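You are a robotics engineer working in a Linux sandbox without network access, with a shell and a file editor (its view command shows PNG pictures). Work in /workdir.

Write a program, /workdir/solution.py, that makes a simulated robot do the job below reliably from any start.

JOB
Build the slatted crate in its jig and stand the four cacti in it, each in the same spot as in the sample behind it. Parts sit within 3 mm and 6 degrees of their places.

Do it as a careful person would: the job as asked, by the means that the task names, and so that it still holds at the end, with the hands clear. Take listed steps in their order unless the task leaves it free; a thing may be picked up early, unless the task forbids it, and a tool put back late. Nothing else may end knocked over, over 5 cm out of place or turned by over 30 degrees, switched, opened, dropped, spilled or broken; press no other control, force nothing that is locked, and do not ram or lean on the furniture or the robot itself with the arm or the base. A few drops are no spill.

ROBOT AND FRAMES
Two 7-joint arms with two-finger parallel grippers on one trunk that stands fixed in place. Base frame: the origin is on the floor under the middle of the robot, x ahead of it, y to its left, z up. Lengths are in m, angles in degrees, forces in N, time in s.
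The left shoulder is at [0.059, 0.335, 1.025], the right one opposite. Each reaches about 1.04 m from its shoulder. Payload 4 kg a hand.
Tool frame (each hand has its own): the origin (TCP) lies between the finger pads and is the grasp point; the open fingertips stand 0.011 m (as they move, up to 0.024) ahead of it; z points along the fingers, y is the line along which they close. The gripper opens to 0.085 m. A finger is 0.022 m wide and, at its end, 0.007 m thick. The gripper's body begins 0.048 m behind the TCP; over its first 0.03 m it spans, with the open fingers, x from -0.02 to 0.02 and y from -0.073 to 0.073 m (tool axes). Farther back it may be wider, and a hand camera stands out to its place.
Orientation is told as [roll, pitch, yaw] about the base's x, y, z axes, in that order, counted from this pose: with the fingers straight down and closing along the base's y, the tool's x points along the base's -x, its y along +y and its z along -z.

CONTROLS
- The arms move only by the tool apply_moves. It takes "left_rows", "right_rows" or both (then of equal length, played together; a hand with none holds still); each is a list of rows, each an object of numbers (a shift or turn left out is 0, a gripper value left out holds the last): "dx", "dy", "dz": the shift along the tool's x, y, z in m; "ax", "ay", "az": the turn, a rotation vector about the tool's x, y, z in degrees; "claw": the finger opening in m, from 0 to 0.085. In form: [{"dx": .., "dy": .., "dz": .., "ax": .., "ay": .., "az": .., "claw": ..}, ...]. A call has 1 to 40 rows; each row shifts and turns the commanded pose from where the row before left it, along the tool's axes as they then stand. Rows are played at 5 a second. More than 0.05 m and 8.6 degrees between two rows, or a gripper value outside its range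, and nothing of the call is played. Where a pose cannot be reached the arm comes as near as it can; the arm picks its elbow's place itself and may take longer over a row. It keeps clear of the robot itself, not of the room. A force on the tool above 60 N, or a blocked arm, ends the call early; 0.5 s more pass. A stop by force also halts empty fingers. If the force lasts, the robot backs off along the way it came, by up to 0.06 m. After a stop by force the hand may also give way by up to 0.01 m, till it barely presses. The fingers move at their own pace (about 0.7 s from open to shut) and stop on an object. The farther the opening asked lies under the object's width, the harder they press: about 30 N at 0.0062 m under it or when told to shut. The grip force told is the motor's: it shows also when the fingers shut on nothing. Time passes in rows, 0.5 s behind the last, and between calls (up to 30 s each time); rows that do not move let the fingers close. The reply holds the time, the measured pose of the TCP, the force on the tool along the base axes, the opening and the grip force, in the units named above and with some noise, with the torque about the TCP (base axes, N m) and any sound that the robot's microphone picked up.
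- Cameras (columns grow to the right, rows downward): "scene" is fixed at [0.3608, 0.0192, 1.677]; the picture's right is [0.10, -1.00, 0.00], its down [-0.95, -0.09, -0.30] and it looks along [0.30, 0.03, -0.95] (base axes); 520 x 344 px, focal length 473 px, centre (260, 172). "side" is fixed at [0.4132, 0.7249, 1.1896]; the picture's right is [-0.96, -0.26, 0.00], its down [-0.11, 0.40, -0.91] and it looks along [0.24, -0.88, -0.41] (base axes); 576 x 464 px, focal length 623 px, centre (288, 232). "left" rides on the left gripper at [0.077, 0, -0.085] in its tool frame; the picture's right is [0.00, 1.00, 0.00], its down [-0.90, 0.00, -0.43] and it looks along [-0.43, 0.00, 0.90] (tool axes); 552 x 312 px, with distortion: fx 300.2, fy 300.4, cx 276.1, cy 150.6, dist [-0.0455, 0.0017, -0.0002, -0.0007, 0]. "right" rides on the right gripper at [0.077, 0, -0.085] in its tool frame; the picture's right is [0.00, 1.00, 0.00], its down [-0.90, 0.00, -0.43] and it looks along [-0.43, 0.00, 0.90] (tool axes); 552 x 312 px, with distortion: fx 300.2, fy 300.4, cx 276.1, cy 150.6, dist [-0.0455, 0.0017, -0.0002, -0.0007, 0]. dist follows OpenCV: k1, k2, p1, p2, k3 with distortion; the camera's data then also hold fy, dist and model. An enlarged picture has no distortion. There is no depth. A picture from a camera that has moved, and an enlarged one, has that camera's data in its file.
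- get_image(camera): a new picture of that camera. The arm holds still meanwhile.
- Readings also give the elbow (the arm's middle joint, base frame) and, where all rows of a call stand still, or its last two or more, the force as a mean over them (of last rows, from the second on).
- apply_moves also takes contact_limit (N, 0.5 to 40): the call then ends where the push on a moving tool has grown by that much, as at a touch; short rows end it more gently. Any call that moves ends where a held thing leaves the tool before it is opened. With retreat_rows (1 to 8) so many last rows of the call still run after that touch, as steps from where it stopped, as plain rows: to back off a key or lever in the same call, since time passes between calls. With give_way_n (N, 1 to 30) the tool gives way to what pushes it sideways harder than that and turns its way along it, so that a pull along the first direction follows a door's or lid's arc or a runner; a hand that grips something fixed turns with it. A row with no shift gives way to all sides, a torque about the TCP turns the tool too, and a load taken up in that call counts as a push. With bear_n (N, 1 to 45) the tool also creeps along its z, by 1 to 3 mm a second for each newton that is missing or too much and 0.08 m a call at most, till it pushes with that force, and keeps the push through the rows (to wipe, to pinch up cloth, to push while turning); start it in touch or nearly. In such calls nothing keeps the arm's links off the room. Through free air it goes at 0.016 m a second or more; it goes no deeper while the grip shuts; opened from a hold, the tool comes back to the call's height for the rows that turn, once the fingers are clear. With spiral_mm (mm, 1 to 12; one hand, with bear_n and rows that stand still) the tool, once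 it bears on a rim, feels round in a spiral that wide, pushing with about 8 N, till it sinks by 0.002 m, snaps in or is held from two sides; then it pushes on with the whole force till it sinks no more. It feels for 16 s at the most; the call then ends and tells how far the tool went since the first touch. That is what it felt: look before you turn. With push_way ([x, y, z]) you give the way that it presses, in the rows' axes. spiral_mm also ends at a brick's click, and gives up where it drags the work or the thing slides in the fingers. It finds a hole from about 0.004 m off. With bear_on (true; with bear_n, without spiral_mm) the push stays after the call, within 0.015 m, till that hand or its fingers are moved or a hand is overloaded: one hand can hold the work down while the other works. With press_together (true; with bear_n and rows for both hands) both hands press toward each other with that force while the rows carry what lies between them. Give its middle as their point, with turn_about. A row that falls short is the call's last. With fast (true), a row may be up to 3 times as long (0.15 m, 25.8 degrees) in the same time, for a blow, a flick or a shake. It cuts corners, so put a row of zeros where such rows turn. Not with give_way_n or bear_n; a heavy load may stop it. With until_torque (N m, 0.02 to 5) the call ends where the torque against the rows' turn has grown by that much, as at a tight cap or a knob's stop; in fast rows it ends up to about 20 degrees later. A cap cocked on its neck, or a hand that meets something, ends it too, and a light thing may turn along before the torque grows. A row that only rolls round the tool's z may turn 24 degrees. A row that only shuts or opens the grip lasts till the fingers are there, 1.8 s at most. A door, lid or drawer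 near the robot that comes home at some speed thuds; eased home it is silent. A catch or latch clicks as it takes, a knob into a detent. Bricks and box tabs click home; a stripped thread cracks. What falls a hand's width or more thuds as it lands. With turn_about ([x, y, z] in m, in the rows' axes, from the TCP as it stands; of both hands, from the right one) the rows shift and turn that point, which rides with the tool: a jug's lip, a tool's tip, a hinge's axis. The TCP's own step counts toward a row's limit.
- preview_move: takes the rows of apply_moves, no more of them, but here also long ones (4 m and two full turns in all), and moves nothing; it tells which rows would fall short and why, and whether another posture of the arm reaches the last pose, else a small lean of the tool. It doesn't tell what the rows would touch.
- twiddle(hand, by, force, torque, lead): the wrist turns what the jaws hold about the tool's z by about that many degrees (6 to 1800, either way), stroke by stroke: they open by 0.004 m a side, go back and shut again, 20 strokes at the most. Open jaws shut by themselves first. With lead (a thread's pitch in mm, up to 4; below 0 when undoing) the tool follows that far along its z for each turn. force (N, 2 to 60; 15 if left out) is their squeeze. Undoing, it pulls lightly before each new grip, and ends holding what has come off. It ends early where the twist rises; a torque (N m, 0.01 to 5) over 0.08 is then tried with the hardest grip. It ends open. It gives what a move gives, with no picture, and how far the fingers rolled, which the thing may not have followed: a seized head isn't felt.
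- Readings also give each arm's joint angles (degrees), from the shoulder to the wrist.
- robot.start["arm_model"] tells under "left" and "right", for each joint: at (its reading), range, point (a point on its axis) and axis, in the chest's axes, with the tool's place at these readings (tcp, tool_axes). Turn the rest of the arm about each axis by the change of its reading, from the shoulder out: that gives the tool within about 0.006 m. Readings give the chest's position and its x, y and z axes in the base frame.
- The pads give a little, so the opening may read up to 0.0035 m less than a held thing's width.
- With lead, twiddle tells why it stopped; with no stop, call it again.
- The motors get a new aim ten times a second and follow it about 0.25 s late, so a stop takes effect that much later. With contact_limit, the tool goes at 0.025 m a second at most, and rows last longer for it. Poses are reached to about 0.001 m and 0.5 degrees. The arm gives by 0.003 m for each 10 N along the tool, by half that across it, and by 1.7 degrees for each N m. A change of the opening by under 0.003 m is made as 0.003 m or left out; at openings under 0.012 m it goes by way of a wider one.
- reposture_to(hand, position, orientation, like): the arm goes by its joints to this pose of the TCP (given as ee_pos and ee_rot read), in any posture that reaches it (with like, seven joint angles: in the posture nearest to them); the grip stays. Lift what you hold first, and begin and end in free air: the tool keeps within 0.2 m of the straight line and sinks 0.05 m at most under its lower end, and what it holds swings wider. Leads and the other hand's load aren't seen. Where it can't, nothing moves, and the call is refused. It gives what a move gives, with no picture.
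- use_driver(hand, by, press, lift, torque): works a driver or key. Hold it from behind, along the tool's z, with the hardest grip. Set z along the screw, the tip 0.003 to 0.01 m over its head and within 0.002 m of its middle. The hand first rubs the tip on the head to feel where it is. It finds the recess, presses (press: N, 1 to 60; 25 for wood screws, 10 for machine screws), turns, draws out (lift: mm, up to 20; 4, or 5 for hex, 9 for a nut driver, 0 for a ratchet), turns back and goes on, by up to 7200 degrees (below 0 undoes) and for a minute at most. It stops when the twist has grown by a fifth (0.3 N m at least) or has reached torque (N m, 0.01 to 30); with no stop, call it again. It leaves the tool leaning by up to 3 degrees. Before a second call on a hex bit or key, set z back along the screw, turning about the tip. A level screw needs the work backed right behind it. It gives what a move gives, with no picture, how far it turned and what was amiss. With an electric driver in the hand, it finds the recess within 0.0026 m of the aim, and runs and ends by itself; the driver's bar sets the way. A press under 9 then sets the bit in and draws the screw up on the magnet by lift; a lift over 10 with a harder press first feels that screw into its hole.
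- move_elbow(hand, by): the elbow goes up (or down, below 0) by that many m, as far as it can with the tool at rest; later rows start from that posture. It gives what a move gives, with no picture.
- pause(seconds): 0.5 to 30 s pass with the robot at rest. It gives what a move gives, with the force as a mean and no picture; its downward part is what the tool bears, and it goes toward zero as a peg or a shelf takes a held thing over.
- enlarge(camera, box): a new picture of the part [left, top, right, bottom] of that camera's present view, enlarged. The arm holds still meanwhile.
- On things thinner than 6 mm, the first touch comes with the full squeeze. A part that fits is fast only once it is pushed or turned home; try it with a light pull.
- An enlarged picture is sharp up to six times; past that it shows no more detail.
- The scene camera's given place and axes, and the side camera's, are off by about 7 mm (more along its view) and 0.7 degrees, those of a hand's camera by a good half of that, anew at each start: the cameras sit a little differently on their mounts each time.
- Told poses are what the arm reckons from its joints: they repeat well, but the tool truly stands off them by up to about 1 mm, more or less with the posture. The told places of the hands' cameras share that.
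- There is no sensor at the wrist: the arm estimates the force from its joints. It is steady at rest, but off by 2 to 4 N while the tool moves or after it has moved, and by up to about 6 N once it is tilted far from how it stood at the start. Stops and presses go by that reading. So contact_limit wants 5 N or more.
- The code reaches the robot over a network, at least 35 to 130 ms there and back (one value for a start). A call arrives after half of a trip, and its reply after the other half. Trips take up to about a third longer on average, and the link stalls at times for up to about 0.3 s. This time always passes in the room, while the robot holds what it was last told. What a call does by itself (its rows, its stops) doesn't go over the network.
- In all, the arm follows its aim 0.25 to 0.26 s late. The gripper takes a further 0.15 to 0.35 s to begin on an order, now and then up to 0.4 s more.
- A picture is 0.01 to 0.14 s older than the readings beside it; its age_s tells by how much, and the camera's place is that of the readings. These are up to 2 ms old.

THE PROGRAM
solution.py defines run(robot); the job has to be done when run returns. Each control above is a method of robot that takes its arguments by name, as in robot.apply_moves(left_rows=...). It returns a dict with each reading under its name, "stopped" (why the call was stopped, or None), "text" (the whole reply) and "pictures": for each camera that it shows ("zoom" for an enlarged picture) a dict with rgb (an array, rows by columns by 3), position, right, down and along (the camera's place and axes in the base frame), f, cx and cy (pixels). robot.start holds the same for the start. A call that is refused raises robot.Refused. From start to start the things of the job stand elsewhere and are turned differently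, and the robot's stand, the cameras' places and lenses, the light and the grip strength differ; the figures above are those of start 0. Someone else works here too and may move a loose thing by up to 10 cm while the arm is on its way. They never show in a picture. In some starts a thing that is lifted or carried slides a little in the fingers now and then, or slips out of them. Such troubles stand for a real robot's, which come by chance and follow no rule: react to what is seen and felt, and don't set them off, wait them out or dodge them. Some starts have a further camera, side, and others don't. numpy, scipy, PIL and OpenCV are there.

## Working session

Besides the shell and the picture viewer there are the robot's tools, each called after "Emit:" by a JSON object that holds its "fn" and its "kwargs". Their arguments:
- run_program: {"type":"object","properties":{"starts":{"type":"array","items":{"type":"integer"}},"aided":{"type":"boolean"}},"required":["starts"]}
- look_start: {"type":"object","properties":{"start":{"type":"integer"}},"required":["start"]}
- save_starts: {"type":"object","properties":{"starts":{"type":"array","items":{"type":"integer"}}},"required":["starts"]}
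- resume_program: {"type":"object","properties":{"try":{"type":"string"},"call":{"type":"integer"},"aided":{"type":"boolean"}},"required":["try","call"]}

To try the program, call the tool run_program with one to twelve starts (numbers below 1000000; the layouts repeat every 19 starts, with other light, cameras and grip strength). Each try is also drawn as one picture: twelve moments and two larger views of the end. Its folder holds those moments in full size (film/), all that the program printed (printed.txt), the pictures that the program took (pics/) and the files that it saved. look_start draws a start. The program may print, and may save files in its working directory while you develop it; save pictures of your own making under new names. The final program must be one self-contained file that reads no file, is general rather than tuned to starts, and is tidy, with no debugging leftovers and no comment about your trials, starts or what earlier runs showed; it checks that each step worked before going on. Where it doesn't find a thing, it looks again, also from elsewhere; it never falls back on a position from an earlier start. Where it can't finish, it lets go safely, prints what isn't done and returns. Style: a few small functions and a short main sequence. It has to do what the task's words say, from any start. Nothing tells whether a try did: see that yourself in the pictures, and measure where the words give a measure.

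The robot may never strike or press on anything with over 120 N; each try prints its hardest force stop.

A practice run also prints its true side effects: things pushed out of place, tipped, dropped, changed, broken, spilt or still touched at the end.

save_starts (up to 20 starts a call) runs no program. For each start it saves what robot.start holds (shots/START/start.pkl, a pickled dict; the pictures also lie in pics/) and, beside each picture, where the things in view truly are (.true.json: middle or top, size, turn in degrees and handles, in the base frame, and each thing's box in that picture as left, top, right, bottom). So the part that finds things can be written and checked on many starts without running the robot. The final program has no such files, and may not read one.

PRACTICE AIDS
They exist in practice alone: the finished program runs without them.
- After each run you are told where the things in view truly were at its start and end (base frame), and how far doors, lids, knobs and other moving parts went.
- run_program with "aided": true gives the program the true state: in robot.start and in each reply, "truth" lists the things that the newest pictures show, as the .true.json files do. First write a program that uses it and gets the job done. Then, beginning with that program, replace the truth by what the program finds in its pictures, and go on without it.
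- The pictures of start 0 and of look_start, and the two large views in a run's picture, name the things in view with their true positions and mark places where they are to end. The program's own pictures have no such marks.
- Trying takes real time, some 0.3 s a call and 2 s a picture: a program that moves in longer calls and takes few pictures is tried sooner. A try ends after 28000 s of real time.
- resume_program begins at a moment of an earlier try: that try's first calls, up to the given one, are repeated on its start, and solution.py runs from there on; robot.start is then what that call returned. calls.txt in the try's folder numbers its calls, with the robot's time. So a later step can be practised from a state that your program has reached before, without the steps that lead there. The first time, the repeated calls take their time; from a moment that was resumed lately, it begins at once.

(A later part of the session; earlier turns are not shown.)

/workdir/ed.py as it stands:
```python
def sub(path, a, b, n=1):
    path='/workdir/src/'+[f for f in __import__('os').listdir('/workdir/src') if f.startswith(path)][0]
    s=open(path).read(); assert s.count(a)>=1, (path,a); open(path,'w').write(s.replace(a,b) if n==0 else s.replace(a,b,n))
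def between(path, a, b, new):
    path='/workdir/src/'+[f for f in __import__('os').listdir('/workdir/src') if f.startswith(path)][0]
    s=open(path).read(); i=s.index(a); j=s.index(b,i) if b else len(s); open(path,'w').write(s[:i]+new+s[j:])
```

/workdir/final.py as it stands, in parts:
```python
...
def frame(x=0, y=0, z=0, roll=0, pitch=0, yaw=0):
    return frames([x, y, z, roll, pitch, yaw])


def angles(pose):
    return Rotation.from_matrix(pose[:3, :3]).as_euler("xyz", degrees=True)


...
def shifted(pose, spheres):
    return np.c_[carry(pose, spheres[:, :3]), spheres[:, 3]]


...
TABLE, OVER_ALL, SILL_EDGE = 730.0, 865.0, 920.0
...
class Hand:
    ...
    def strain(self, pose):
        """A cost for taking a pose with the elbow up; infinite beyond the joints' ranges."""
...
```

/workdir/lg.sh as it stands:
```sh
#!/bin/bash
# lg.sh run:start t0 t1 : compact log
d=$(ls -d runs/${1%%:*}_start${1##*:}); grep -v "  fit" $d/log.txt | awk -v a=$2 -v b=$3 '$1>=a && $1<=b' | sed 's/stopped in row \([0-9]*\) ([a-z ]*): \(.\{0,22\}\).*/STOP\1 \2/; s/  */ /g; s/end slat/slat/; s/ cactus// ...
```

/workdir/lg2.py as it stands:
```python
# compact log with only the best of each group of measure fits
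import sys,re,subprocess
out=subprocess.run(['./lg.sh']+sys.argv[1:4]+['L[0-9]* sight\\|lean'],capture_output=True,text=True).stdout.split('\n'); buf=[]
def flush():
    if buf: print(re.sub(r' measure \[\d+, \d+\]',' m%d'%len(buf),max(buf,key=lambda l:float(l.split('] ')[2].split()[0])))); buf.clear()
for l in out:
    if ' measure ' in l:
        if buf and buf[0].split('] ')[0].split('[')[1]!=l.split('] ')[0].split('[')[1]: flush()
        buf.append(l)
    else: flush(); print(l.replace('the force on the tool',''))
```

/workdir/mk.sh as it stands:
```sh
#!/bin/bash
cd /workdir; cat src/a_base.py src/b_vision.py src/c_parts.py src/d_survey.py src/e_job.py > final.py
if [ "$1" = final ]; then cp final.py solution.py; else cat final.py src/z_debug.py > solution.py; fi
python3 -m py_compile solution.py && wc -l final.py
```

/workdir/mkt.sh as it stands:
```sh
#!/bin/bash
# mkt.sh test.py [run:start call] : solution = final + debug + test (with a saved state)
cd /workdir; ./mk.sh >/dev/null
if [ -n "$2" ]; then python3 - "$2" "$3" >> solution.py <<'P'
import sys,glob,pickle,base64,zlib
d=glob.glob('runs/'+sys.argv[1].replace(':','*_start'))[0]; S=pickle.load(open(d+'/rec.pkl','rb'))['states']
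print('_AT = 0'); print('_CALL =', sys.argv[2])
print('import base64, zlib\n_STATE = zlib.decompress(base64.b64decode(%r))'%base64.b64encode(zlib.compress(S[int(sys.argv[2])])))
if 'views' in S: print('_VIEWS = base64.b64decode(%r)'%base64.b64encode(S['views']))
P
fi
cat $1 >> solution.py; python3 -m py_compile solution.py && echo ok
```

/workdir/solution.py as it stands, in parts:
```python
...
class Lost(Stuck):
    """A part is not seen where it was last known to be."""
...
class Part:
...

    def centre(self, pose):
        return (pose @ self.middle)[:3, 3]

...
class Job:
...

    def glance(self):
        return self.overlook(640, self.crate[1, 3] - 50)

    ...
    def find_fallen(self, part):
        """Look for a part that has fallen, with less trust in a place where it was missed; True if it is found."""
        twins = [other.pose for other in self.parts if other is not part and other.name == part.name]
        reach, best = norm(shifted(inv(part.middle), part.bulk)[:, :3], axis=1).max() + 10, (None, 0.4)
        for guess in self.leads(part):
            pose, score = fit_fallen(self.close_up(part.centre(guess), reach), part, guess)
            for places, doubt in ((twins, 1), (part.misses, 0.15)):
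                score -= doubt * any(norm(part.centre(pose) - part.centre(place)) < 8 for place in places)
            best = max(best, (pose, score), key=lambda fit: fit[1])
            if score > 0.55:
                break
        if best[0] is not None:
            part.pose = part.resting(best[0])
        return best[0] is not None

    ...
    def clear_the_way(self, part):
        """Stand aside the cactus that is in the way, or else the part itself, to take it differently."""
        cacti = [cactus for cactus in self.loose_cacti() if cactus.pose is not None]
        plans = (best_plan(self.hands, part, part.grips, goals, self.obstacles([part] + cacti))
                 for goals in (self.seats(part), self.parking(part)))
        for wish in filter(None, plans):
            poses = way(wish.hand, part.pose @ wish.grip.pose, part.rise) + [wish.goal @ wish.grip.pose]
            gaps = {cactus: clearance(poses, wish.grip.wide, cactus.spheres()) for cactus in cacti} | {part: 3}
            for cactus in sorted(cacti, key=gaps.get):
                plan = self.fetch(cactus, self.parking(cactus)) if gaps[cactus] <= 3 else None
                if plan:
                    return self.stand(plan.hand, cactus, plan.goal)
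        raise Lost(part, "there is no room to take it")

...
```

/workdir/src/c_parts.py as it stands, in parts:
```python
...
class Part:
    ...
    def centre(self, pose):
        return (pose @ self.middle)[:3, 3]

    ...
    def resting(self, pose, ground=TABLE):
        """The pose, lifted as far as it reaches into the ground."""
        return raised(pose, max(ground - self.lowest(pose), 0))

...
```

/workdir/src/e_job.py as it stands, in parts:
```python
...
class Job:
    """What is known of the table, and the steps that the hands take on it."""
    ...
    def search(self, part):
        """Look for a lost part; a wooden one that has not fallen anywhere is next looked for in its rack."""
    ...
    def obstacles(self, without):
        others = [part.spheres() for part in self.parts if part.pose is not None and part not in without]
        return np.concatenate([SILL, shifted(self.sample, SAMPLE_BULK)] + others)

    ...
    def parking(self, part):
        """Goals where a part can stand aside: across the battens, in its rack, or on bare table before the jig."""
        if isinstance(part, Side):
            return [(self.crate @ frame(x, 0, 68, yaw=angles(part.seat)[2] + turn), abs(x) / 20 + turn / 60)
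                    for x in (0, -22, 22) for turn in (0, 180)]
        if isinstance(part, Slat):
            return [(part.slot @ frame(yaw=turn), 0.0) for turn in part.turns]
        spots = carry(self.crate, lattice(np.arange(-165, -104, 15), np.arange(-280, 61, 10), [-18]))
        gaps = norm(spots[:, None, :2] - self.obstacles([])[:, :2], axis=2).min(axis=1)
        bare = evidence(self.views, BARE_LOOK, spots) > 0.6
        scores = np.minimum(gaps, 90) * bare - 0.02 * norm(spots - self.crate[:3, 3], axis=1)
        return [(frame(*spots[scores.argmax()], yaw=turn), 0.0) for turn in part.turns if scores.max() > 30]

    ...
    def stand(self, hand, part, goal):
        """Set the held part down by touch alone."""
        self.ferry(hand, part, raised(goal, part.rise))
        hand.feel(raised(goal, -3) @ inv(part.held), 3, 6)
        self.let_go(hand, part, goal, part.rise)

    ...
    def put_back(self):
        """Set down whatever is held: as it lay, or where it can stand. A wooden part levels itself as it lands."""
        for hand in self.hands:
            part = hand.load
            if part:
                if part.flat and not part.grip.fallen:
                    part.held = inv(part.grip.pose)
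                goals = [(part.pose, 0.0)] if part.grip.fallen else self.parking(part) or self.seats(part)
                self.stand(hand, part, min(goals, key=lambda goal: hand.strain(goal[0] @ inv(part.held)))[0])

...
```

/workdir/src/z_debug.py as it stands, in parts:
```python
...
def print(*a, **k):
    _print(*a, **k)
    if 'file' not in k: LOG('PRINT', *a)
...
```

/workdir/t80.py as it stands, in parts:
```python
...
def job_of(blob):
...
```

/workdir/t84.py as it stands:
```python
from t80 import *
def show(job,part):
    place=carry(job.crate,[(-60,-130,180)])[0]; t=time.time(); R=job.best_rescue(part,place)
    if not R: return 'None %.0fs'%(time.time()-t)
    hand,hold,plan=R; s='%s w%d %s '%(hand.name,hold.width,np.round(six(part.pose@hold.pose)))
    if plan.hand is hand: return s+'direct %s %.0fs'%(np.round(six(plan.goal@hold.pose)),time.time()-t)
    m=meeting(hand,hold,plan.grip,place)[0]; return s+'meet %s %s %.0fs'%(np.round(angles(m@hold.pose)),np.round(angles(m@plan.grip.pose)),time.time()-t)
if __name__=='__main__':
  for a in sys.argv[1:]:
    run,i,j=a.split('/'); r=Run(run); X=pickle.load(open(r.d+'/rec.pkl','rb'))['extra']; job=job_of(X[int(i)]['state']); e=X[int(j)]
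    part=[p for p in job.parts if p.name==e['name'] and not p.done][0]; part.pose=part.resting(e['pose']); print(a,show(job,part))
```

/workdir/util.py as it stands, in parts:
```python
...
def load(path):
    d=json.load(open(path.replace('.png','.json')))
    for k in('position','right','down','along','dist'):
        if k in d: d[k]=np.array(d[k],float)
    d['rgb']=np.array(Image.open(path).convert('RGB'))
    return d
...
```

```bash
cd /workdir && python3 - <<'E'
from ed import *
sub('e','for x in (0, -22, 22) for turn in (0, 180)]','for x in (0, -14, 20) for turn in (0, 180)]')
sub('e','''self.stand(hand, part, min(goals, key=lambda goal: hand.strain(goal[0] @ inv(part.held)))[0])''','''goal, _ = min(goals, key=lambda goal: goal[1] + hand.strain(goal[0] @ inv(part.held)))
                self.stand(hand, part, goal)''')
E
cat > t85.py <<'E'
# coverage of rescue plans for sampled lying poses:  t85.py kind n
from t84 import *
kind,n=sys.argv[1],int(sys.argv[2]); rng=np.random.default_rng(1); bad=tot=0
for run in ['039:27','039:33','039:37','039:110','041:40','041:41','044:42','044:43']:
    S=pickle.load(open(Run(run).d+'/rec.pkl','rb'))['states']; blob=S[min(k for k in S if k!='views')]; out=[]
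    for _ in range(n):
        job=job_of(blob); job.views=[]; idx=rng.choice({'side':[0,1],'slat':range(2,8),'cactus':range(8,12)}[kind]); part=job.parts[idx]
        job.parking=lambda part,job=job:Job.parking(job,part) if part.flat else []
        for p in job.parts[:idx]: p.pose,p.done=job.crate@p.seat,True
        home=part.pose; sp=job.obstacles([part]); fx=np.concatenate(job.fixtures)
        for _ in range(200):
            c=home[:2,3]+rng.uniform(0,0.35)*(job.crate[:2,3]-home[:2,3])+rng.normal(0,{'side':35,'slat':25,'cactus':40}[kind],2)
            yaw=angles(home)[2]+rng.normal(0,25) if part.flat else rng.uniform(0,360)
            pose=frame(*c,700,rng.choice([-90,90])+rng.normal(0,4),0,yaw)@frame(yaw=0 if part.flat else rng.uniform(0,360))@inv(part.middle)
            b=shifted(pose,part.bulk); under=fx[(norm(fx[:,None,:2]-b[:,:2],axis=2)<6).any(1)]
            pose=part.resting(pose,under[:,2].max() if len(under) else TABLE); b=shifted(pose,part.bulk)
            if (norm(b[:,None,:3]-sp[:,:3],axis=2)-b[:,None,3]-sp[:,3]).min()>2 and b[:,0].min()>495 and b[:,0].max()<980: break
        part.pose=pose; s=show(job,part); tot+=1
        if s.startswith('None'): bad+=1; out.append((idx,np.round(part.centre(pose)-[0,job.crate[1,3],0]).astype(int).tolist(),np.round(angles(pose)[[0,2]]).astype(int).tolist()))
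    print(run,'y0 %.0f'%job.crate[1,3],out,flush=True)
print(kind,bad,'of',tot)
E
(python3 t85.py side 8 > v/side.txt; python3 t85.py slat 6 > v/slat.txt) & timeout 550 python3 t85.py cactus 4 > v/cactus.txt; wait; cat v/side.txt v/slat.txt v/cactus.txt | sed 's/np.int64//g'
```

```text
039:27 y0 11 [((0), [721, -189, 759], [90, -75]), ((0), [692, -139, 763], [90, -114])]
039:33 y0 10 []
039:37 y0 10 [((0), [722, -169, 759], [89, -86]), ((0), [719, -205, 762], [83, -96])]
039:110 y0 10 [((0), [691, -138, 763], [92, -57])]
041:40 y0 10 []
041:41 y0 59 []
044:42 y0 -40 [((0), [716, -145, 763], [81, -105]), ((1), [677, -128, 764], [95, -125]), ((1), [814, -125, 760], [87, -44])]
044:43 y0 60 []
side 8 of 64
039:27 y0 11 [((4), [652, 90, 738], [92, 23]), ((3), [688, 125, 737], [87, 3])]
039:33 y0 10 []
039:37 y0 10 []
039:110 y0 10 []
041:40 y0 10 []
041:41 y0 59 []
044:42 y0 -40 []
044:43 y0 60 [((4), [629, 186, 745], [81, 40])]
slat 3 of 48
039:27 y0 11 []
039:33 y0 10 []
039:37 y0 10 []
039:110 y0 10 []
041:40 y0 10 []
041:41 y0 59 []
044:42 y0 -40 []
044:43 y0 60 []
cactus 0 of 32
```

```bash
cd /workdir && python3 - <<'E'
from ed import *
sub('c','''    def centre(self, pose):''','''    def swap(self, twin):
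        """Change roles with a like part: each keeps its seat."""
        self.pose, twin.pose = twin.pose, self.pose
        self.slot, twin.slot = twin.slot, self.slot
        self.misses, twin.misses = twin.misses, self.misses

    def centre(self, pose):''')
sub('e','''    def glance(self):''','''    def twins(self, part):
        return [other for other in self.parts if other is not part and other.name == part.name]

    def glance(self):''')
sub('e','''        twins = [other.pose for other in self.parts if other is not part and other.name == part.name]
''','')
sub('e','for places, doubt in ((twins, 1), (part.misses, 0.15)):','for places, doubt in (([twin.pose for twin in self.twins(part)], 1), (part.misses, 0.15)):')
sub('e','''        """Stand aside the cactus that is in the way, or else the part itself, to take it differently."""''','''        """Stand aside the cactus that is in the way, or the part itself to take it differently; or take a twin first."""''')
sub('e','''        raise Lost(part, "there is no room to take it")''','''        spares = [twin for twin in self.twins(part) if not twin.done and not twin.misses]
        if not spares or len(part.misses) < 2:
            raise Lost(part, "there is no room to take it")
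        return part.swap(spares[-1])''')
E
grep -n "state" runs/044*_start42/log.txt | awk '{print $2,$3,$4,$5}' | head -4;  grep -n "state" runs/044*_start43/log.txt | awk '{print $2,$3,$4,$5}' | head -8; ./mkt.sh tests/redo.py 044:42 $(grep "state" runs/044*_start42/log.txt | awk '{print $3}' | sed -n 2p) && echo "NS=[0,0]" >> solution.py; grep _CALL solution.py
```

```text
232 state 175 side
258 state 191 side
314 state 233 side
392 state 270 side
230 state 171 side
256 state 185 side
325 state 226 side
348 state 241 side
401 state 283 side
478 state 320 side
556 state 357 side
634 state 394 side
ok
    st = pickle.loads(blob); job = Job.__new__(Job); robot.start = st['start']; robot.calls = _CALL; job.hands = []
_CALL = 191
```

Emit:
{"fn": "resume_program", "kwargs": {"try": "044_start42", "call": 191, "aided": true}}

```text
start 42: the program ran to its end; ended at 517 s after 145 calls; force stops 0; side effects: none; picture: runs/045_start42/film.png
truly, at the start (base frame, m): slatted crate side middle [0.726, -0.235, 0.769], turned -90.0 degrees; slatted crate side middle [0.774, -0.235, 0.769], turned -90.0 degrees; eared end slat middle [0.626, 0.181, 0.744], turned -90.0 degrees; eared end slat middle [0.626, 0.145, 0.744], turned -90.0 degrees; eared end slat middle [0.626, 0.109, 0.744], turned -90.0 degrees; eared end slat middle [0.74, 0.181, 0.744], turned -90.0 degrees; eared end slat middle [0.74, 0.145, 0.744], turned -90.0 degrees; eared end slat middle [0.74, 0.109, 0.744], turned -90.0 degrees; big potted barrel cactus middle [0.639, -0.251, 0.76], turned -42.0 degrees; big potted cluster cactus middle [0.559, -0.261, 0.77], turned 113.0 degrees; big potted saguaro cactus middle [0.588, -0.169, 0.777], turned -29.0 degrees; big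 potted column cactus middle [0.914, -0.162, 0.772], turned -148.0 degrees; dresser shelf middle [0.601, 0.335, 0.748], turned -90.0 degrees; dresser cornice middle [0.537, 0.35, 0.739], turned -90.0 degrees; dresser shelf middle [0.659, 0.335, 0.748], turned -90.0 degrees; crate floor middle [0.678, -0.04, 0.742], turned -90.0 degrees
truly, at the end (base frame, m): slatted crate side middle [0.634, -0.04, 0.773], turned 90.0 degrees; slatted crate side middle [0.722, -0.041, 0.774], turned -90.0 degrees; eared end slat middle [0.626, 0.181, 0.744], turned -90.0 degrees; eared end slat middle [0.626, 0.145, 0.744], turned -90.0 degrees; eared end slat middle [0.626, 0.109, 0.744], turned -90.0 degrees; eared end slat middle [0.74, 0.181, 0.744], turned -90.0 degrees; eared end slat middle [0.74, 0.145, 0.744], turned -90.0 degrees; eared end slat middle [0.74, 0.109, 0.744], turned -90.0 degrees; big potted barrel cactus middle [0.639, -0.251, 0.76], turned -42.0 degrees; big potted cluster cactus middle [0.559, -0.261, 0.77], turned 113.0 degrees; big potted saguaro cactus middle [0.588, -0.169, 0.777], turned -29.0 degrees; big potted column cactus middle [0.914, -0.162, 0.772], turned -148.0 degrees; dresser cornice middle [0.537, 0.35, 0.739], turned -90.0 degrees; dresser shelf middle [0.601, 0.335, 0.748], turned -90.0 degrees; dresser shelf middle [0.659, 0.335, 0.748], turned -90.0 degrees; dresser base middle [0.668, 0.525, 0.765], turned -90.0 degrees
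['side n0@258 ok', 'side n0@438 ok']
```

```bash
cd /workdir; python3 lg2.py 045:42 0 9999 | grep -v "plan side None\|state" | cut -c1-170 | head -48; ./mkt.sh tests/redo.py 044:43 241 && echo "NS=[0]" >> solution.py
```

```text
 272 plan side 1.0 right [0 5. -90.1] [0 5. -269.9] 3 [626.1 -40.3 806.9] 0.1s
 283 L0 look_ov [208] side d [-4. 6.1 -0.2 0 0.1 2.2] 0.25 [738.4 -231. 803. 0 0.1 -87.9] true [752. -212. 767.] top 800 yaw -82.0 tilt 34
 283 PRINT side: it is not where it was seen
 307 leads X0 [('crate side', [0.752, -0.212, 0.767], 34), ('crate side', [0.777, -0.235, 0.77], 6)]
 333 fallen fallen X1 side [753.7 -211.9 772.6] mid [756.9 -211.8 769.7] tilt 33 true [752. -212. 767.] tilt 34 0.81
 333 rescue direct right w 12 [740. -156.4 763.9 9. 0 -172.4] to [671.8 16.9 774.9 8.9 33.3 -179.9]
 367 L1 look_ov [250] side d [3. 1.6 0 0 0 0.1] 0.73 [776.8 -207.9 795.6 -33.3 -0.1 -82.3] true [752. -212. 767.] top 800 yaw -82.0 tilt 34
 367 L2 look_ov [250] side d [-0.9 -0.3 -1.8 -0.2 0.7 -0.1] 0.75 [776.2 -208.1 793.6 -34.1 -0.2 -82.3] true [752. -212. 767.] top 800 yaw -82.0 tilt 34
 371 #252 r 8 [741.4 -150.5 790.9] F [-3.4, 0.6, 6.5] w 23.2 g 0.3 
 374 #254 r [739.7 -150. 791.9] F [-2.8, 0.9, 1.7] w 12.4 g 18.3 
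 388 #260 r 6 [653.7 22.5 799.9] F [-0.4, 1.6, -0.2] w 11.9 g 18.6 STOP16  
 389 #261 r [653.8 22.5 799.9] F [-0.2, 1.6, -0.4] w 23.5 g 0.2 
 391 plan side 0.9 right [0 5. -89.9] [0 5. -269.9] 3 [626.1 -40.3 806.9] 0.1s
 400 L3 look_ov [267] side d [-3.6 -4.3 0.1 0 0 -6. ] 0.94 [672.4 -36.6 816. 0 0 -95.8] true [667. -36. 782.] top 816 yaw -96.0 tilt 0
 404 #269 r 8 [672. -38. 818.] F [0.4, 0.3, -0.5] w 14.3 g 0.1 
 406 #270 r [672.1 -38. 818.2] F [0.3, 0.3, -0.3] w 2.7 g 20.2 
 428 L6 m3 side d [0.1 -0.3 -1.3 0 -0.2 0 ] 0.83 [625.6 -39.6 833.3 0.1 -0.1 90.8] true [633. -39. 800.] top 834 yaw 90.0 tilt 0
 432 #284 r 7 [626.3 -39.5 813. ] F [-0.4, 0.9, -1.5] w 2.7 g 20.4 
 433 #285 r 7 [626.5 -39.3 809.8] F [-1.2, 1.0, 1.1] w 2.7 g 19.8 STOP6  
 435 #286 r [626.5 -39.3 809.7] F [-1.0, 1.1, 0.6] w 12.7 g 0.0 
 439 L11 judge [289, 291] side d [0.5 -0.3 -0.5 0.3 0.1 0 ] 0.85 [626.7 -39.7 806.4 0.3 0.1 90.2] true [634. -40. 773.] top 807 yaw 90.0 tilt 0
 457 plan side 4.9 right [0 25. -90.1] [0 25. -89.9] 3 [727.3 -40.1 806.9] 0.1s
 469 L14 look_ov [308] side d [-1.1 4.7 0.2 0 0 -0.1] 0.99 [785.7 -234.9 803.2 0 0 -90.3] true [777. -235. 770.] top 804 yaw -90.0 tilt 6
 474 #310 r 8 [785.8 -240.2 804.4] F [-0.2, 0.8, -0.2] w 14.0 g 0.0 
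 475 #311 r [783. -239.7 804.3] F [-3.8, 0.9, 1.5] w 3.5 g 20.3 
 495 L17 m3 side d [-0.5 0 -1.4 0 0.1 0 ] 0.96 [727.8 -38.4 833.5 0.1 0.1 -89.3] true [721. -39. 801.] top 834 yaw -90.0 tilt 0
 498 #325 r 7 [727.5 -46.1 812.2] F [0.5, 0.1, 1.2] w 2.7 g 19.7 
 501 #326 r 7 [727.9 -45.9 809.2] F [-1.0, 0.2, 1.4] w 3.2 g 20.4 STOP8  
 502 #327 r [727.9 -45.9 809.2] F [-0.7, 0.2, 0.9] w 12.7 g 0.0 
 506 L22 judge [330, 332] side d [-0.2 0.3 0.6 0.2 -0.8 0 ] 0.97 [727.3 -39.1 807.5 0.3 -0.8 -89.9] true [722. -41. 774.] top 808 yaw -90.0 tilt 1
 517 real time 266

ok
```

Emit:
{"fn": "resume_program", "kwargs": {"try": "044_start43", "call": 241, "aided": true}}

```text
start 43: the program ran to its end; ended at 545 s after 106 calls; force stops 0; side effects: none; picture: runs/046_start43/film.png
truly, at the start (base frame, m): slatted crate side middle [0.727, -0.135, 0.769], turned -90.0 degrees; slatted crate side middle [0.775, -0.135, 0.769], turned -90.0 degrees; eared end slat middle [0.626, 0.281, 0.744], turned -90.0 degrees; eared end slat middle [0.626, 0.245, 0.744], turned -90.0 degrees; eared end slat middle [0.626, 0.209, 0.744], turned -90.0 degrees; eared end slat middle [0.74, 0.281, 0.744], turned -90.0 degrees; eared end slat middle [0.74, 0.245, 0.744], turned -90.0 degrees; eared end slat middle [0.74, 0.209, 0.744], turned -90.0 degrees; big potted barrel cactus middle [0.599, -0.036, 0.76], turned -99.0 degrees; big potted cluster cactus middle [0.542, -0.222, 0.77], turned -105.0 degrees; big potted saguaro cactus middle [0.536, -0.162, 0.777], turned -160.0 degrees; big potted column cactus middle [0.611, 0.174, 0.772], turned 138.0 degrees; dresser cornice middle [0.537, 0.45, 0.739], turned -90.0 degrees; dresser shelf middle [0.601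, 0.435, 0.748], turned -90.0 degrees; crate floor middle [0.678, 0.06, 0.742], turned -90.0 degrees; dresser shelf middle [0.659, 0.435, 0.748], turned -90.0 degrees
truly, at the end (base frame, m): slatted crate side middle [0.635, 0.06, 0.773], turned 90.0 degrees; slatted crate side middle [0.722, 0.061, 0.774], turned -90.0 degrees; eared end slat middle [0.626, 0.281, 0.744], turned -90.0 degrees; eared end slat middle [0.626, 0.245, 0.744], turned -90.0 degrees; eared end slat middle [0.626, 0.209, 0.744], turned -90.0 degrees; eared end slat middle [0.74, 0.281, 0.744], turned -90.0 degrees; eared end slat middle [0.74, 0.245, 0.744], turned -90.0 degrees; eared end slat middle [0.74, 0.209, 0.744], turned -90.0 degrees; big potted barrel cactus middle [0.599, -0.036, 0.76], turned -99.0 degrees; big potted cluster cactus middle [0.542, -0.222, 0.77], turned -105.0 degrees; big potted saguaro cactus middle [0.536, -0.162, 0.777], turned -160.0 degrees; big potted column cactus middle [0.611, 0.174, 0.772], turned 138.0 degrees; dresser cornice middle [0.537, 0.45, 0.739], turned -90.0 degrees; dresser shelf middle [0.601, 0.435, 0.748], turned -90.0 degrees; dresser shelf middle [0.659, 0.435, 0.748], turned -90.0 degrees; plate rack middle [0.74, 0.435, 0.787], turned -90.0 degrees
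['side n0@348 ok']
```

```bash
cd /workdir; python3 lg2.py 046:43 0 9999 | grep -v "plan side None\|state" | cut -c1-170 | head -40
```

```text
 360 plan side 6.3 right [0 30.1 -89.6] [0 30. -89.8] 3 [728.4 60.4 806.8] 0.0s
 372 L0 look_ov [258] side d [2.5 7.1 0 0 0 3. ] 0.57 [788.5 -137.2 802.6 0 0.1 -86.7] true [821. -112. 741.] top 752 yaw -85.0 tilt 95
 376 #260 r 8 [787.3 -143.3 805.5] F [-1.5, 2.8, 0.0] w 14.0 g 0.0 right hand out of reach, approached as far as the arm can: row 11 (row 11: joint 4 at its end (1 is at 
 377 PRINT side: the fingers did not get hold of it
 400 leads X0 [('crate side', [0.821, -0.112, 0.741], 95)]
 425 fallen fallen X1 side [815.1 -110.8 741.8] mid [823.7 -110.9 734.5] tilt 94 true [821. -112. 741.] tilt 95 0.85
 425 rescue right w 12 [815.9 -53.7 740.6 0 24. -174.2] meet [560.5 -69.9 951.3 -37.2 48.3 -132.4] [618.3 -70. 927.8 56.7 -15.3 -173.3] 1.0s
 458 L1 look_ov [303] side d [0.1 0.2 0 0 0 -0.4] 0.95 [854.6 -107.7 733.7 -94.2 1.9 -84.6] true [821. -112. 741.] top 752 yaw -85.0 tilt 95
 458 L2 look_ov [303] side d [-0.2 -0.3 -1.5 -1.1 0.6 0.1] 0.96 [854.4 -107.9 731.9 -94.9 0.9 -84.5] true [821. -112. 741.] top 752 yaw -85.0 tilt 95
 462 #305 r 8 [807.1 -53.8 762.7] F [0.3, 0.2, 0.9] w 22.8 g 0.8 
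 465 #307 r [807.2 -53.9 763.7] F [0.9, -1.0, 2.4] w 12.0 g 33.3 
 495 #319 l 8 [619.8 -50.7 940.1] F [1.7, 1.7, 1.9] w 24.4 g 0.1 
 496 #320 l [619.6 -50.5 939.9] F [0.6, 2.4, 1.6] w 3.2 g 35.3 
 498 #321 r [562.5 -91.2 967. ] F [-0.7, 4.9, -1.0] w 23.2 g 0.1 
 524 L5 m3 side d [-0.4 -0.5 -0.2 0 0 0 ] 0.86 [727.9 60. 834.5 0 -0.2 -90.1] true [722. 60. 801.] top 835 yaw -90.0 tilt 0
 527 #336 l 7 [728.8 65.7 810.7] F [2.0, -0.3, 1.8] w 3.2 g 34.7 
 529 #337 l 7 [729.1 65.6 809.8] F [1.6, -0.2, 2.3] w 3.2 g 34.2 STOP7  
 531 #338 l [728.6 65.8 809.8] F [1.7, -0.8, 1.3] w 12.8 g 0.1 
 534 L10 judge [341, 343] side d [0.5 0.2 1. 0.4 0.4 0 ] 0.94 [728.3 59.5 807.9 0.4 0.4 -89.9] true [722. 61. 774.] top 808 yaw -90.0 tilt 1
 545 real time 194
```

```bash
cd /workdir && cp -r src src_046 && python3 - <<'E'
import glob,re,numpy as np
from collections import defaultdict
D=defaultdict(list)
for f in sorted(glob.glob('runs/03[3-9]*/log.txt')+glob.glob('runs/04*/log.txt')):
    for l in open(f):
        m=re.search(r'look_ov \[\d+\] (.*?) d \[(.*?)\] ([-\d.]+) \[(.*?)\] true \[(.*?)\] top (\d+) yaw (\S+) tilt (\d+)',l)
        if not m: continue
        name=m[1]; s=float(m[3]); p=np.array(m[4].split(),float); t=np.array(m[5].split(),float)
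        if abs(p[3])>10 or abs(p[4])>10: continue
        d=np.linalg.norm(p[:2]-t[:2]); ok=d<(11 if name=='side' else 6) and int(m[8])<10
        D[(name if 'cactus' not in name else 'cactus',ok)].append(s)
for k in sorted(D): v=np.sort(D[k]); print(k,len(v),v[:10] if k[1] else v[::-1][:12])
E
```

```text
('cactus', np.False_) 3 [0.07 0.01 0.01]
('cactus', True) 62 [0.41 0.59 0.64 0.65 0.67 0.72 0.76 0.78 0.78 0.78]
('end slat', np.False_) 18 [0.8  0.79 0.79 0.79 0.78 0.78 0.77 0.76 0.76 0.76 0.76 0.74]
('end slat', True) 82 [0.64 0.69 0.69 0.7  0.74 0.93 0.93 0.93 0.93 0.93]
('side', np.False_) 7 [0.57 0.55 0.25 0.22 0.19 0.14 0.09]
('side', True) 37 [0.91 0.91 0.94 0.96 0.97 0.98 0.99 0.99 0.99 0.99]
```

```bash
cd /workdir && ./mk.sh; cat st.py | head -30
```

```text
1597 final.py
# tries per insertion and other per-part statistics
import sys,glob,re
for d in sorted(sum([glob.glob('runs/'+a.replace(':','*_start')+('' if ':' in a else '*')) for a in sys.argv[1:]],[])):
    out=[];cur=None
    for l in open(d+'/log.txt'):
        w=l.split()
        if len(w)>2 and w[1]=='plan':
            name=w[3] if w[2]=='end' else w[2][:4]
            hand='L' if ' left ' in l else 'R' if ' right ' in l else '-'
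            if cur is None or cur['m'] or cur['n']!=name or cur['x']: cur=dict(n=name,h=hand,m=0,x='',t=w[0]); out.append(cur)
        elif cur is not None:
            if ' measure ' in l:
                key=l.split(']')[0].split('[')[1]; n=n+1 if key==cur.get('k') else 1; cur['m']+=n==1; cur['k']=key; cur['x']+='w'*(n==4)
            if 'PRINT' in l and ':' in l: cur['x']+='!'+l.split(':',1)[1].strip()[:22]
            if ' straigh' in l: cur['x']+='+S'
    print(d[5:],' '.join('%s%s%d%s'%(c['n'],c['h'],c['m'],c['x']) for c in out))
```

Emit:
{"fn": "run_program", "kwargs": {"starts": [44,45,46,47,48,49], "aided": true}}

```text
start 44: the program ran to its end; ended at 1219 s after 752 calls; force stops 0; side effects: none; picture: runs/047_start44/film.png
truly, at the start (base frame, m): slatted crate side middle [0.726, -0.235, 0.769], turned -90.0 degrees; slatted crate side middle [0.774, -0.235, 0.769], turned -90.0 degrees; eared end slat middle [0.626, 0.181, 0.744], turned -90.0 degrees; eared end slat middle [0.626, 0.145, 0.744], turned -90.0 degrees; eared end slat middle [0.626, 0.109, 0.744], turned -90.0 degrees; eared end slat middle [0.74, 0.181, 0.744], turned -90.0 degrees; eared end slat middle [0.74, 0.145, 0.744], turned -90.0 degrees; eared end slat middle [0.74, 0.109, 0.744], turned -90.0 degrees; big potted barrel cactus middle [0.761, -0.087, 0.76], turned -64.0 degrees; big potted cluster cactus middle [0.625, -0.25, 0.77], turned 29.0 degrees; big potted saguaro cactus middle [0.507, -0.221, 0.777], turned 47.0 degrees; big potted column cactus middle [0.567, -0.017, 0.772], turned -119.0 degrees; dresser cornice middle [0.537, 0.35, 0.739], turned -90.0 degrees; dresser shelf middle [0.601, 0.335, 0.748], turned -90.0 degrees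; dresser shelf middle [0.659, 0.335, 0.748], turned -90.0 degrees; plate rack middle [0.74, 0.335, 0.787], turned -90.0 degrees
truly, at the end (base frame, m): slatted crate side middle [0.633, -0.04, 0.773], turned 90.0 degrees; slatted crate side middle [0.722, -0.04, 0.773], turned -90.0 degrees; eared end slat middle [0.678, -0.098, 0.795], turned -90.0 degrees; eared end slat middle [0.678, -0.098, 0.776], turned -90.0 degrees; eared end slat middle [0.678, -0.098, 0.757], turned -90.0 degrees; eared end slat middle [0.678, 0.017, 0.795], turned -90.0 degrees; eared end slat middle [0.678, 0.018, 0.776], turned -90.0 degrees; eared end slat middle [0.677, 0.018, 0.757], turned -90.0 degrees; big potted barrel cactus middle [0.659, -0.017, 0.769], turned -75.0 degrees; big potted cluster cactus middle [0.661, -0.063, 0.779], turned 5.0 degrees; big potted saguaro cactus middle [0.694, -0.017, 0.786], turned 2.0 degrees; big potted column cactus middle [0.695, -0.063, 0.781], turned -115.0 degrees; dresser cornice middle [0.537, 0.35, 0.739], turned -90.0 degrees; dresser shelf middle [0.601, 0.335, 0.748], turned -90.0 degrees; dresser shelf middle [0.659, 0.335, 0.748], turned -90.0 degrees; dresser base middle [0.668, 0.525, 0.765], turned -90.0 degrees
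end slat: it slipped out of the fingers

start 45: the program ran to its end; ended at 1225 s after 766 calls; force stops 0; side effects: none; picture: runs/047_start45/film.png
truly, at the start (base frame, m): slatted crate side middle [0.726, -0.235, 0.769], turned -90.0 degrees; slatted crate side middle [0.774, -0.235, 0.769], turned -90.0 degrees; eared end slat middle [0.626, 0.181, 0.744], turned -90.0 degrees; eared end slat middle [0.626, 0.145, 0.744], turned -90.0 degrees; eared end slat middle [0.626, 0.109, 0.744], turned -90.0 degrees; eared end slat middle [0.74, 0.181, 0.744], turned -90.0 degrees; eared end slat middle [0.74, 0.145, 0.744], turned -90.0 degrees; eared end slat middle [0.74, 0.109, 0.744], turned -90.0 degrees; big potted barrel cactus middle [0.529, -0.092, 0.76], turned 3.0 degrees; big potted cluster cactus middle [0.653, -0.175, 0.77], turned -149.0 degrees; big potted saguaro cactus middle [0.519, -0.031, 0.777], turned -167.0 degrees; big potted column cactus middle [0.566, 0.031, 0.772], turned -39.0 degrees; dresser shelf middle [0.601, 0.335, 0.748], turned -90.0 degrees; dresser cornice middle [0.537, 0.35, 0.739], turned -90.0 degrees; dresser shelf middle [0.659, 0.335, 0.748], turned -90.0 degrees; crate floor middle [0.678, -0.04, 0.742], turned -90.0 degrees
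truly, at the end (base frame, m): slatted crate side middle [0.634, -0.04, 0.773], turned 90.0 degrees; slatted crate side middle [0.722, -0.04, 0.773], turned -90.0 degrees; eared end slat middle [0.679, -0.097, 0.795], turned -90.0 degrees; eared end slat middle [0.678, -0.097, 0.776], turned -90.0 degrees; eared end slat middle [0.678, -0.097, 0.757], turned -90.0 degrees; eared end slat middle [0.678, 0.019, 0.795], turned -90.0 degrees; eared end slat middle [0.679, 0.018, 0.776], turned -90.0 degrees; eared end slat middle [0.679, 0.018, 0.757], turned -90.0 degrees; big potted barrel cactus middle [0.66, -0.016, 0.769], turned 2.0 degrees; big potted cluster cactus middle [0.661, -0.062, 0.779], turned 179.0 degrees; big potted saguaro cactus middle [0.696, -0.018, 0.786], turned -178.0 degrees; big potted column cactus middle [0.695, -0.063, 0.781], turned -42.0 degrees; dresser cornice middle [0.537, 0.35, 0.739], turned -90.0 degrees; dresser shelf middle [0.601, 0.335, 0.748], turned -90.0 degrees; dresser shelf middle [0.659, 0.335, 0.748], turned -90.0 degrees; dresser base middle [0.668, 0.525, 0.765], turned -90.0 degrees

start 46: the program ran to its end; ended at 1316 s after 757 calls; force stops 0; side effects: none; picture: runs/047_start46/film.png
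truly, at the start (base frame, m): slatted crate side middle [0.726, -0.185, 0.769], turned -90.0 degrees; slatted crate side middle [0.774, -0.185, 0.769], turned -90.0 degrees; eared end slat middle [0.626, 0.231, 0.744], turned -90.0 degrees; eared end slat middle [0.626, 0.195, 0.744], turned -90.0 degrees; eared end slat middle [0.626, 0.159, 0.744], turned -90.0 degrees; eared end slat middle [0.74, 0.231, 0.744], turned -90.0 degrees; eared end slat middle [0.74, 0.195, 0.744], turned -90.0 degrees; eared end slat middle [0.74, 0.159, 0.744], turned -90.0 degrees; big potted barrel cactus middle [0.635, -0.131, 0.76], turned -179.0 degrees; big potted cluster cactus middle [0.617, 0.126, 0.77], turned -68.0 degrees; big potted saguaro cactus middle [0.533, 0.009, 0.777], turned 163.0 degrees; big potted column cactus middle [0.572, -0.192, 0.772], turned 77.0 degrees; dresser cornice middle [0.537, 0.4, 0.739], turned -90.0 degrees; dresser shelf middle [0.601, 0.385, 0.748], turned -90.0 degrees; dresser shelf middle [0.659, 0.385, 0.748], turned -90.0 degrees; plate rack middle [0.74, 0.385, 0.787], turned -90.0 degrees
truly, at the end (base frame, m): slatted crate side middle [0.634, 0.009, 0.773], turned 90.0 degrees; slatted crate side middle [0.723, 0.009, 0.773], turned -90.0 degrees; eared end slat middle [0.678, -0.049, 0.795], turned -90.0 degrees; eared end slat middle [0.679, -0.049, 0.776], turned -90.0 degrees; eared end slat middle [0.679, -0.049, 0.757], turned -90.0 degrees; eared end slat middle [0.679, 0.067, 0.795], turned -90.0 degrees; eared end slat middle [0.679, 0.067, 0.776], turned -90.0 degrees; eared end slat middle [0.679, 0.067, 0.757], turned -90.0 degrees; big potted barrel cactus middle [0.661, 0.032, 0.769], turned -176.0 degrees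; big potted cluster cactus middle [0.661, -0.014, 0.779], turned -97.0 degrees; big potted saguaro cactus middle [0.697, 0.031, 0.786], turned 149.0 degrees; big potted column cactus middle [0.696, -0.014, 0.781], turned 73.0 degrees; dresser cornice middle [0.537, 0.4, 0.739], turned -90.0 degrees; dresser shelf middle [0.601, 0.385, 0.748], turned -90.0 degrees; dresser shelf middle [0.659, 0.385, 0.748], turned -90.0 degrees; plate rack middle [0.74, 0.385, 0.787], turned -90.0 degrees

start 47: the program ran to its end; ended at 1212 s after 721 calls; force stops 0; side effects: none; picture: runs/047_start47/film.png
truly, at the start (base frame, m): slatted crate side middle [0.726, -0.235, 0.769], turned -90.0 degrees; slatted crate side middle [0.774, -0.235, 0.769], turned -90.0 degrees; eared end slat middle [0.626, 0.181, 0.744], turned -90.0 degrees; eared end slat middle [0.626, 0.145, 0.744], turned -90.0 degrees; eared end slat middle [0.626, 0.109, 0.744], turned -90.0 degrees; eared end slat middle [0.74, 0.181, 0.744], turned -90.0 degrees; eared end slat middle [0.74, 0.145, 0.744], turned -90.0 degrees; eared end slat middle [0.74, 0.109, 0.744], turned -90.0 degrees; big potted barrel cactus middle [0.584, -0.305, 0.76], turned -123.0 degrees; big potted cluster cactus middle [0.571, -0.186, 0.77], turned -105.0 degrees; big potted saguaro cactus middle [0.814, -0.275, 0.777], turned -178.0 degrees; big potted column cactus middle [0.547, 0.017, 0.772], turned -18.0 degrees; dresser cornice middle [0.537, 0.35, 0.739], turned -90.0 degrees; dresser shelf middle [0.601, 0.335, 0.748], turned -90.0 degrees; dresser shelf middle [0.659, 0.335, 0.748], turned -90.0 degrees; plate rack middle [0.74, 0.335, 0.787], turned -90.0 degrees
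truly, at the end (base frame, m): slatted crate side middle [0.635, -0.04, 0.773], turned 90.0 degrees; slatted crate side middle [0.723, -0.04, 0.773], turned -90.0 degrees; eared end slat middle [0.679, -0.098, 0.795], turned -90.0 degrees; eared end slat middle [0.679, -0.098, 0.776], turned -90.0 degrees; eared end slat middle [0.679, -0.098, 0.757], turned -90.0 degrees; eared end slat middle [0.679, 0.018, 0.795], turned -90.0 degrees; eared end slat middle [0.679, 0.018, 0.776], turned -90.0 degrees; eared end slat middle [0.679, 0.018, 0.757], turned -90.0 degrees; big potted barrel cactus middle [0.662, -0.016, 0.769], turned -150.0 degrees; big potted cluster cactus middle [0.662, -0.063, 0.779], turned -116.0 degrees; big potted saguaro cactus middle [0.697, -0.017, 0.786], turned -175.0 degrees; big potted column cactus middle [0.695, -0.063, 0.781], turned -29.0 degrees; dresser cornice middle [0.537, 0.35, 0.739], turned -90.0 degrees; dresser shelf middle [0.601, 0.335, 0.748], turned -90.0 degrees; dresser shelf middle [0.659, 0.335, 0.748], turned -90.0 degrees; dresser base middle [0.668, 0.525, 0.765], turned -90.0 degrees

start 48: the program ran to its end; ended at 1203 s after 738 calls; force stops 0; side effects: none; picture: runs/047_start48/film.png
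truly, at the start (base frame, m): slatted crate side middle [0.726, -0.185, 0.769], turned -90.0 degrees; slatted crate side middle [0.774, -0.185, 0.769], turned -90.0 degrees; eared end slat middle [0.626, 0.231, 0.744], turned -90.0 degrees; eared end slat middle [0.626, 0.195, 0.744], turned -90.0 degrees; eared end slat middle [0.626, 0.159, 0.744], turned -90.0 degrees; eared end slat middle [0.74, 0.231, 0.744], turned -90.0 degrees; eared end slat middle [0.74, 0.195, 0.744], turned -90.0 degrees; eared end slat middle [0.74, 0.159, 0.744], turned -90.0 degrees; big potted barrel cactus middle [0.575, -0.066, 0.76], turned 19.0 degrees; big potted cluster cactus middle [0.818, -0.238, 0.77], turned 112.0 degrees; big potted saguaro cactus middle [0.654, -0.152, 0.777], turned 90.0 degrees; big potted column cactus middle [0.549, 0.038, 0.772], turned 141.0 degrees; crate floor middle [0.678, 0.01, 0.742], turned -90.0 degrees; dresser shelf middle [0.601, 0.385, 0.748], turned -90.0 degrees; dresser cornice middle [0.537, 0.4, 0.739], turned -90.0 degrees; dresser shelf middle [0.659, 0.385, 0.748], turned -90.0 degrees
truly, at the end (base frame, m): slatted crate side middle [0.634, 0.01, 0.773], turned 90.0 degrees; slatted crate side middle [0.722, 0.01, 0.773], turned -90.0 degrees; eared end slat middle [0.679, -0.048, 0.795], turned -90.0 degrees; eared end slat middle [0.678, -0.048, 0.776], turned -90.0 degrees; eared end slat middle [0.679, -0.048, 0.757], turned -90.0 degrees; eared end slat middle [0.679, 0.068, 0.795], turned -90.0 degrees; eared end slat middle [0.679, 0.068, 0.776], turned -90.0 degrees; eared end slat middle [0.678, 0.068, 0.757], turned -90.0 degrees; big potted barrel cactus middle [0.66, 0.033, 0.769], turned 41.0 degrees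; big potted cluster cactus middle [0.662, -0.013, 0.779], turned 92.0 degrees; big potted saguaro cactus middle [0.695, 0.034, 0.786], turned 2.0 degrees; big potted column cactus middle [0.696, -0.013, 0.781], turned 151.0 degrees; dresser cornice middle [0.537, 0.4, 0.739], turned -90.0 degrees; dresser shelf middle [0.601, 0.385, 0.748], turned -90.0 degrees; dresser shelf middle [0.659, 0.385, 0.748], turned -90.0 degrees; plate rack middle [0.74, 0.385, 0.787], turned -90.0 degrees

start 49: the program ran to its end; ended at 1466 s after 859 calls; force stops 0; side effects: none; picture: runs/047_start49/film.png
truly, at the start (base frame, m): slatted crate side middle [0.726, -0.235, 0.769], turned -90.0 degrees; slatted crate side middle [0.774, -0.235, 0.769], turned -90.0 degrees; eared end slat middle [0.626, 0.181, 0.744], turned -90.0 degrees; eared end slat middle [0.626, 0.145, 0.744], turned -90.0 degrees; eared end slat middle [0.626, 0.109, 0.744], turned -90.0 degrees; eared end slat middle [0.74, 0.181, 0.744], turned -90.0 degrees; eared end slat middle [0.74, 0.145, 0.744], turned -90.0 degrees; eared end slat middle [0.74, 0.109, 0.744], turned -90.0 degrees; big potted barrel cactus middle [0.578, -0.314, 0.76], turned 58.0 degrees; big potted cluster cactus middle [0.86, -0.258, 0.77], turned -117.0 degrees; big potted saguaro cactus middle [0.596, -0.184, 0.777], turned 79.0 degrees; big potted column cactus middle [0.584, -0.251, 0.772], turned -154.0 degrees; dresser cornice middle [0.537, 0.35, 0.739], turned -90.0 degrees; dresser shelf middle [0.601, 0.335, 0.748], turned -90.0 degrees; dresser shelf middle [0.659, 0.335, 0.748], turned -90.0 degrees; plate rack middle [0.74, 0.335, 0.787], turned -90.0 degrees
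truly, at the end (base frame, m): slatted crate side middle [0.635, -0.041, 0.773], turned 90.0 degrees; slatted crate side middle [0.723, -0.041, 0.773], turned -90.0 degrees; eared end slat middle [0.679, -0.099, 0.795], turned -90.0 degrees; eared end slat middle [0.679, -0.098, 0.776], turned -90.0 degrees; eared end slat middle [0.679, -0.099, 0.757], turned -90.0 degrees; eared end slat middle [0.679, 0.017, 0.795], turned -90.0 degrees; eared end slat middle [0.679, 0.017, 0.776], turned -90.0 degrees; eared end slat middle [0.679, 0.017, 0.757], turned -90.0 degrees; big potted barrel cactus middle [0.662, -0.017, 0.769], turned 61.0 degrees; big potted cluster cactus middle [0.66, -0.063, 0.779], turned -147.0 degrees; big potted saguaro cactus middle [0.697, -0.017, 0.786], turned -1.0 degrees; big potted column cactus middle [0.696, -0.064, 0.781], turned -157.0 degrees; dresser cornice middle [0.537, 0.35, 0.739], turned -90.0 degrees; dresser shelf middle [0.601, 0.335, 0.748], turned -90.0 degrees; dresser shelf middle [0.659, 0.335, 0.748], turned -90.0 degrees; dresser base middle [0.668, 0.525, 0.765], turned -90.0 degrees
side: it slipped out of the fingers
side: it is not where it was seen
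end slat: it slipped out of the fingers
```

```bash
cd /workdir; python3 st.py 047; python3 - <<'E'
import json
d=json.load(open('/workdir/shots/0/pics/000_scene.true.json')); 
print(type(d), list(d.keys()) if isinstance(d,dict) else len(d))
for x in (d if isinstance(d,list) else d.get('things',[])):
    if 'cactus' in x['name'] or 'sample' in x['name'] or 'floor' in x['name']: print(x)
E
```

```text
047_start44 sideR2 sideR1 slatR2 slatL2 slatR2 slatL2 slatL2 slatL0!it slipped out of the  slatL2 barrR1 coluR2 clusR1 saguR2
047_start45 sideR1 sideR1 sideR0 slatR2 slatL2 sideR0 slatR2 slatL2 slatL2 slatL4 barrL1 coluR1 clusR1 saguL1
047_start46 sideR1 sideR1 slat-0 clusL0 slatL2 slatL2 sideL0 slatL2 slatL2 slatL2 slatL2 barrR1 coluR1 clusL1 saguL1
047_start47 sideR1 sideR1 slatR2 slatL2 slatR2 slatL2 slatL2 slatL2 barrR1 coluR1 clusR1 saguR1
047_start48 sideR1 sideR1 sideL0 slatL2 slatL2 slatL2 slatL2 slatL2 slatL2 barrL1 coluR1 clusR1 saguR1
047_start49 sideR0!it slipped out of the  sideR1!it is not where it was sideL1 slatR2 slatL2 sideL0 slatR2 slatL0!it slipped out of the  slatL2 sideL0 slatL2 slatL2 barrR1 coluR2 clusR1 saguR1
<class 'dict'> ['time_s', 'things']
{'name': 'big potted barrel cactus', 'centre': [0.558, -0.084, 0.76], 'size': [0.027, 0.027, 0.06], 'yaw': -106.0, 'tilt': 0, 'foot_top_z': [0.73, 0.789], 'box': [309, 216, 325, 232]}
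{'name': 'big potted cluster cactus', 'centre': [0.678, -0.165, 0.77], 'size': [0.027, 0.027, 0.08], 'yaw': 129.0, 'tilt': 0, 'foot_top_z': [0.73, 0.809], 'box': [352, 161, 368, 180]}
{'name': 'big potted saguaro cactus', 'centre': [0.88, -0.152, 0.777], 'size': [0.031, 0.027, 0.094], 'yaw': -108.0, 'tilt': 0, 'foot_top_z': [0.73, 0.823], 'box': [350, 67, 368, 93]}
{'name': 'big potted column cactus', 'centre': [0.685, -0.226, 0.772], 'size': [0.027, 0.027, 0.084], 'yaw': 46.0, 'tilt': 0, 'foot_top_z': [0.73, 0.813], 'box': [381, 160, 400, 179]}
{'name': 'crate floor', 'centre': [0.678, 0.01, 0.742], 'size': [0.132, 0.104, 0.012], 'yaw': -90.0, 'tilt': 0, 'foot_top_z': [0.736, 0.748], 'box': [241, 140, 308, 193]}
```

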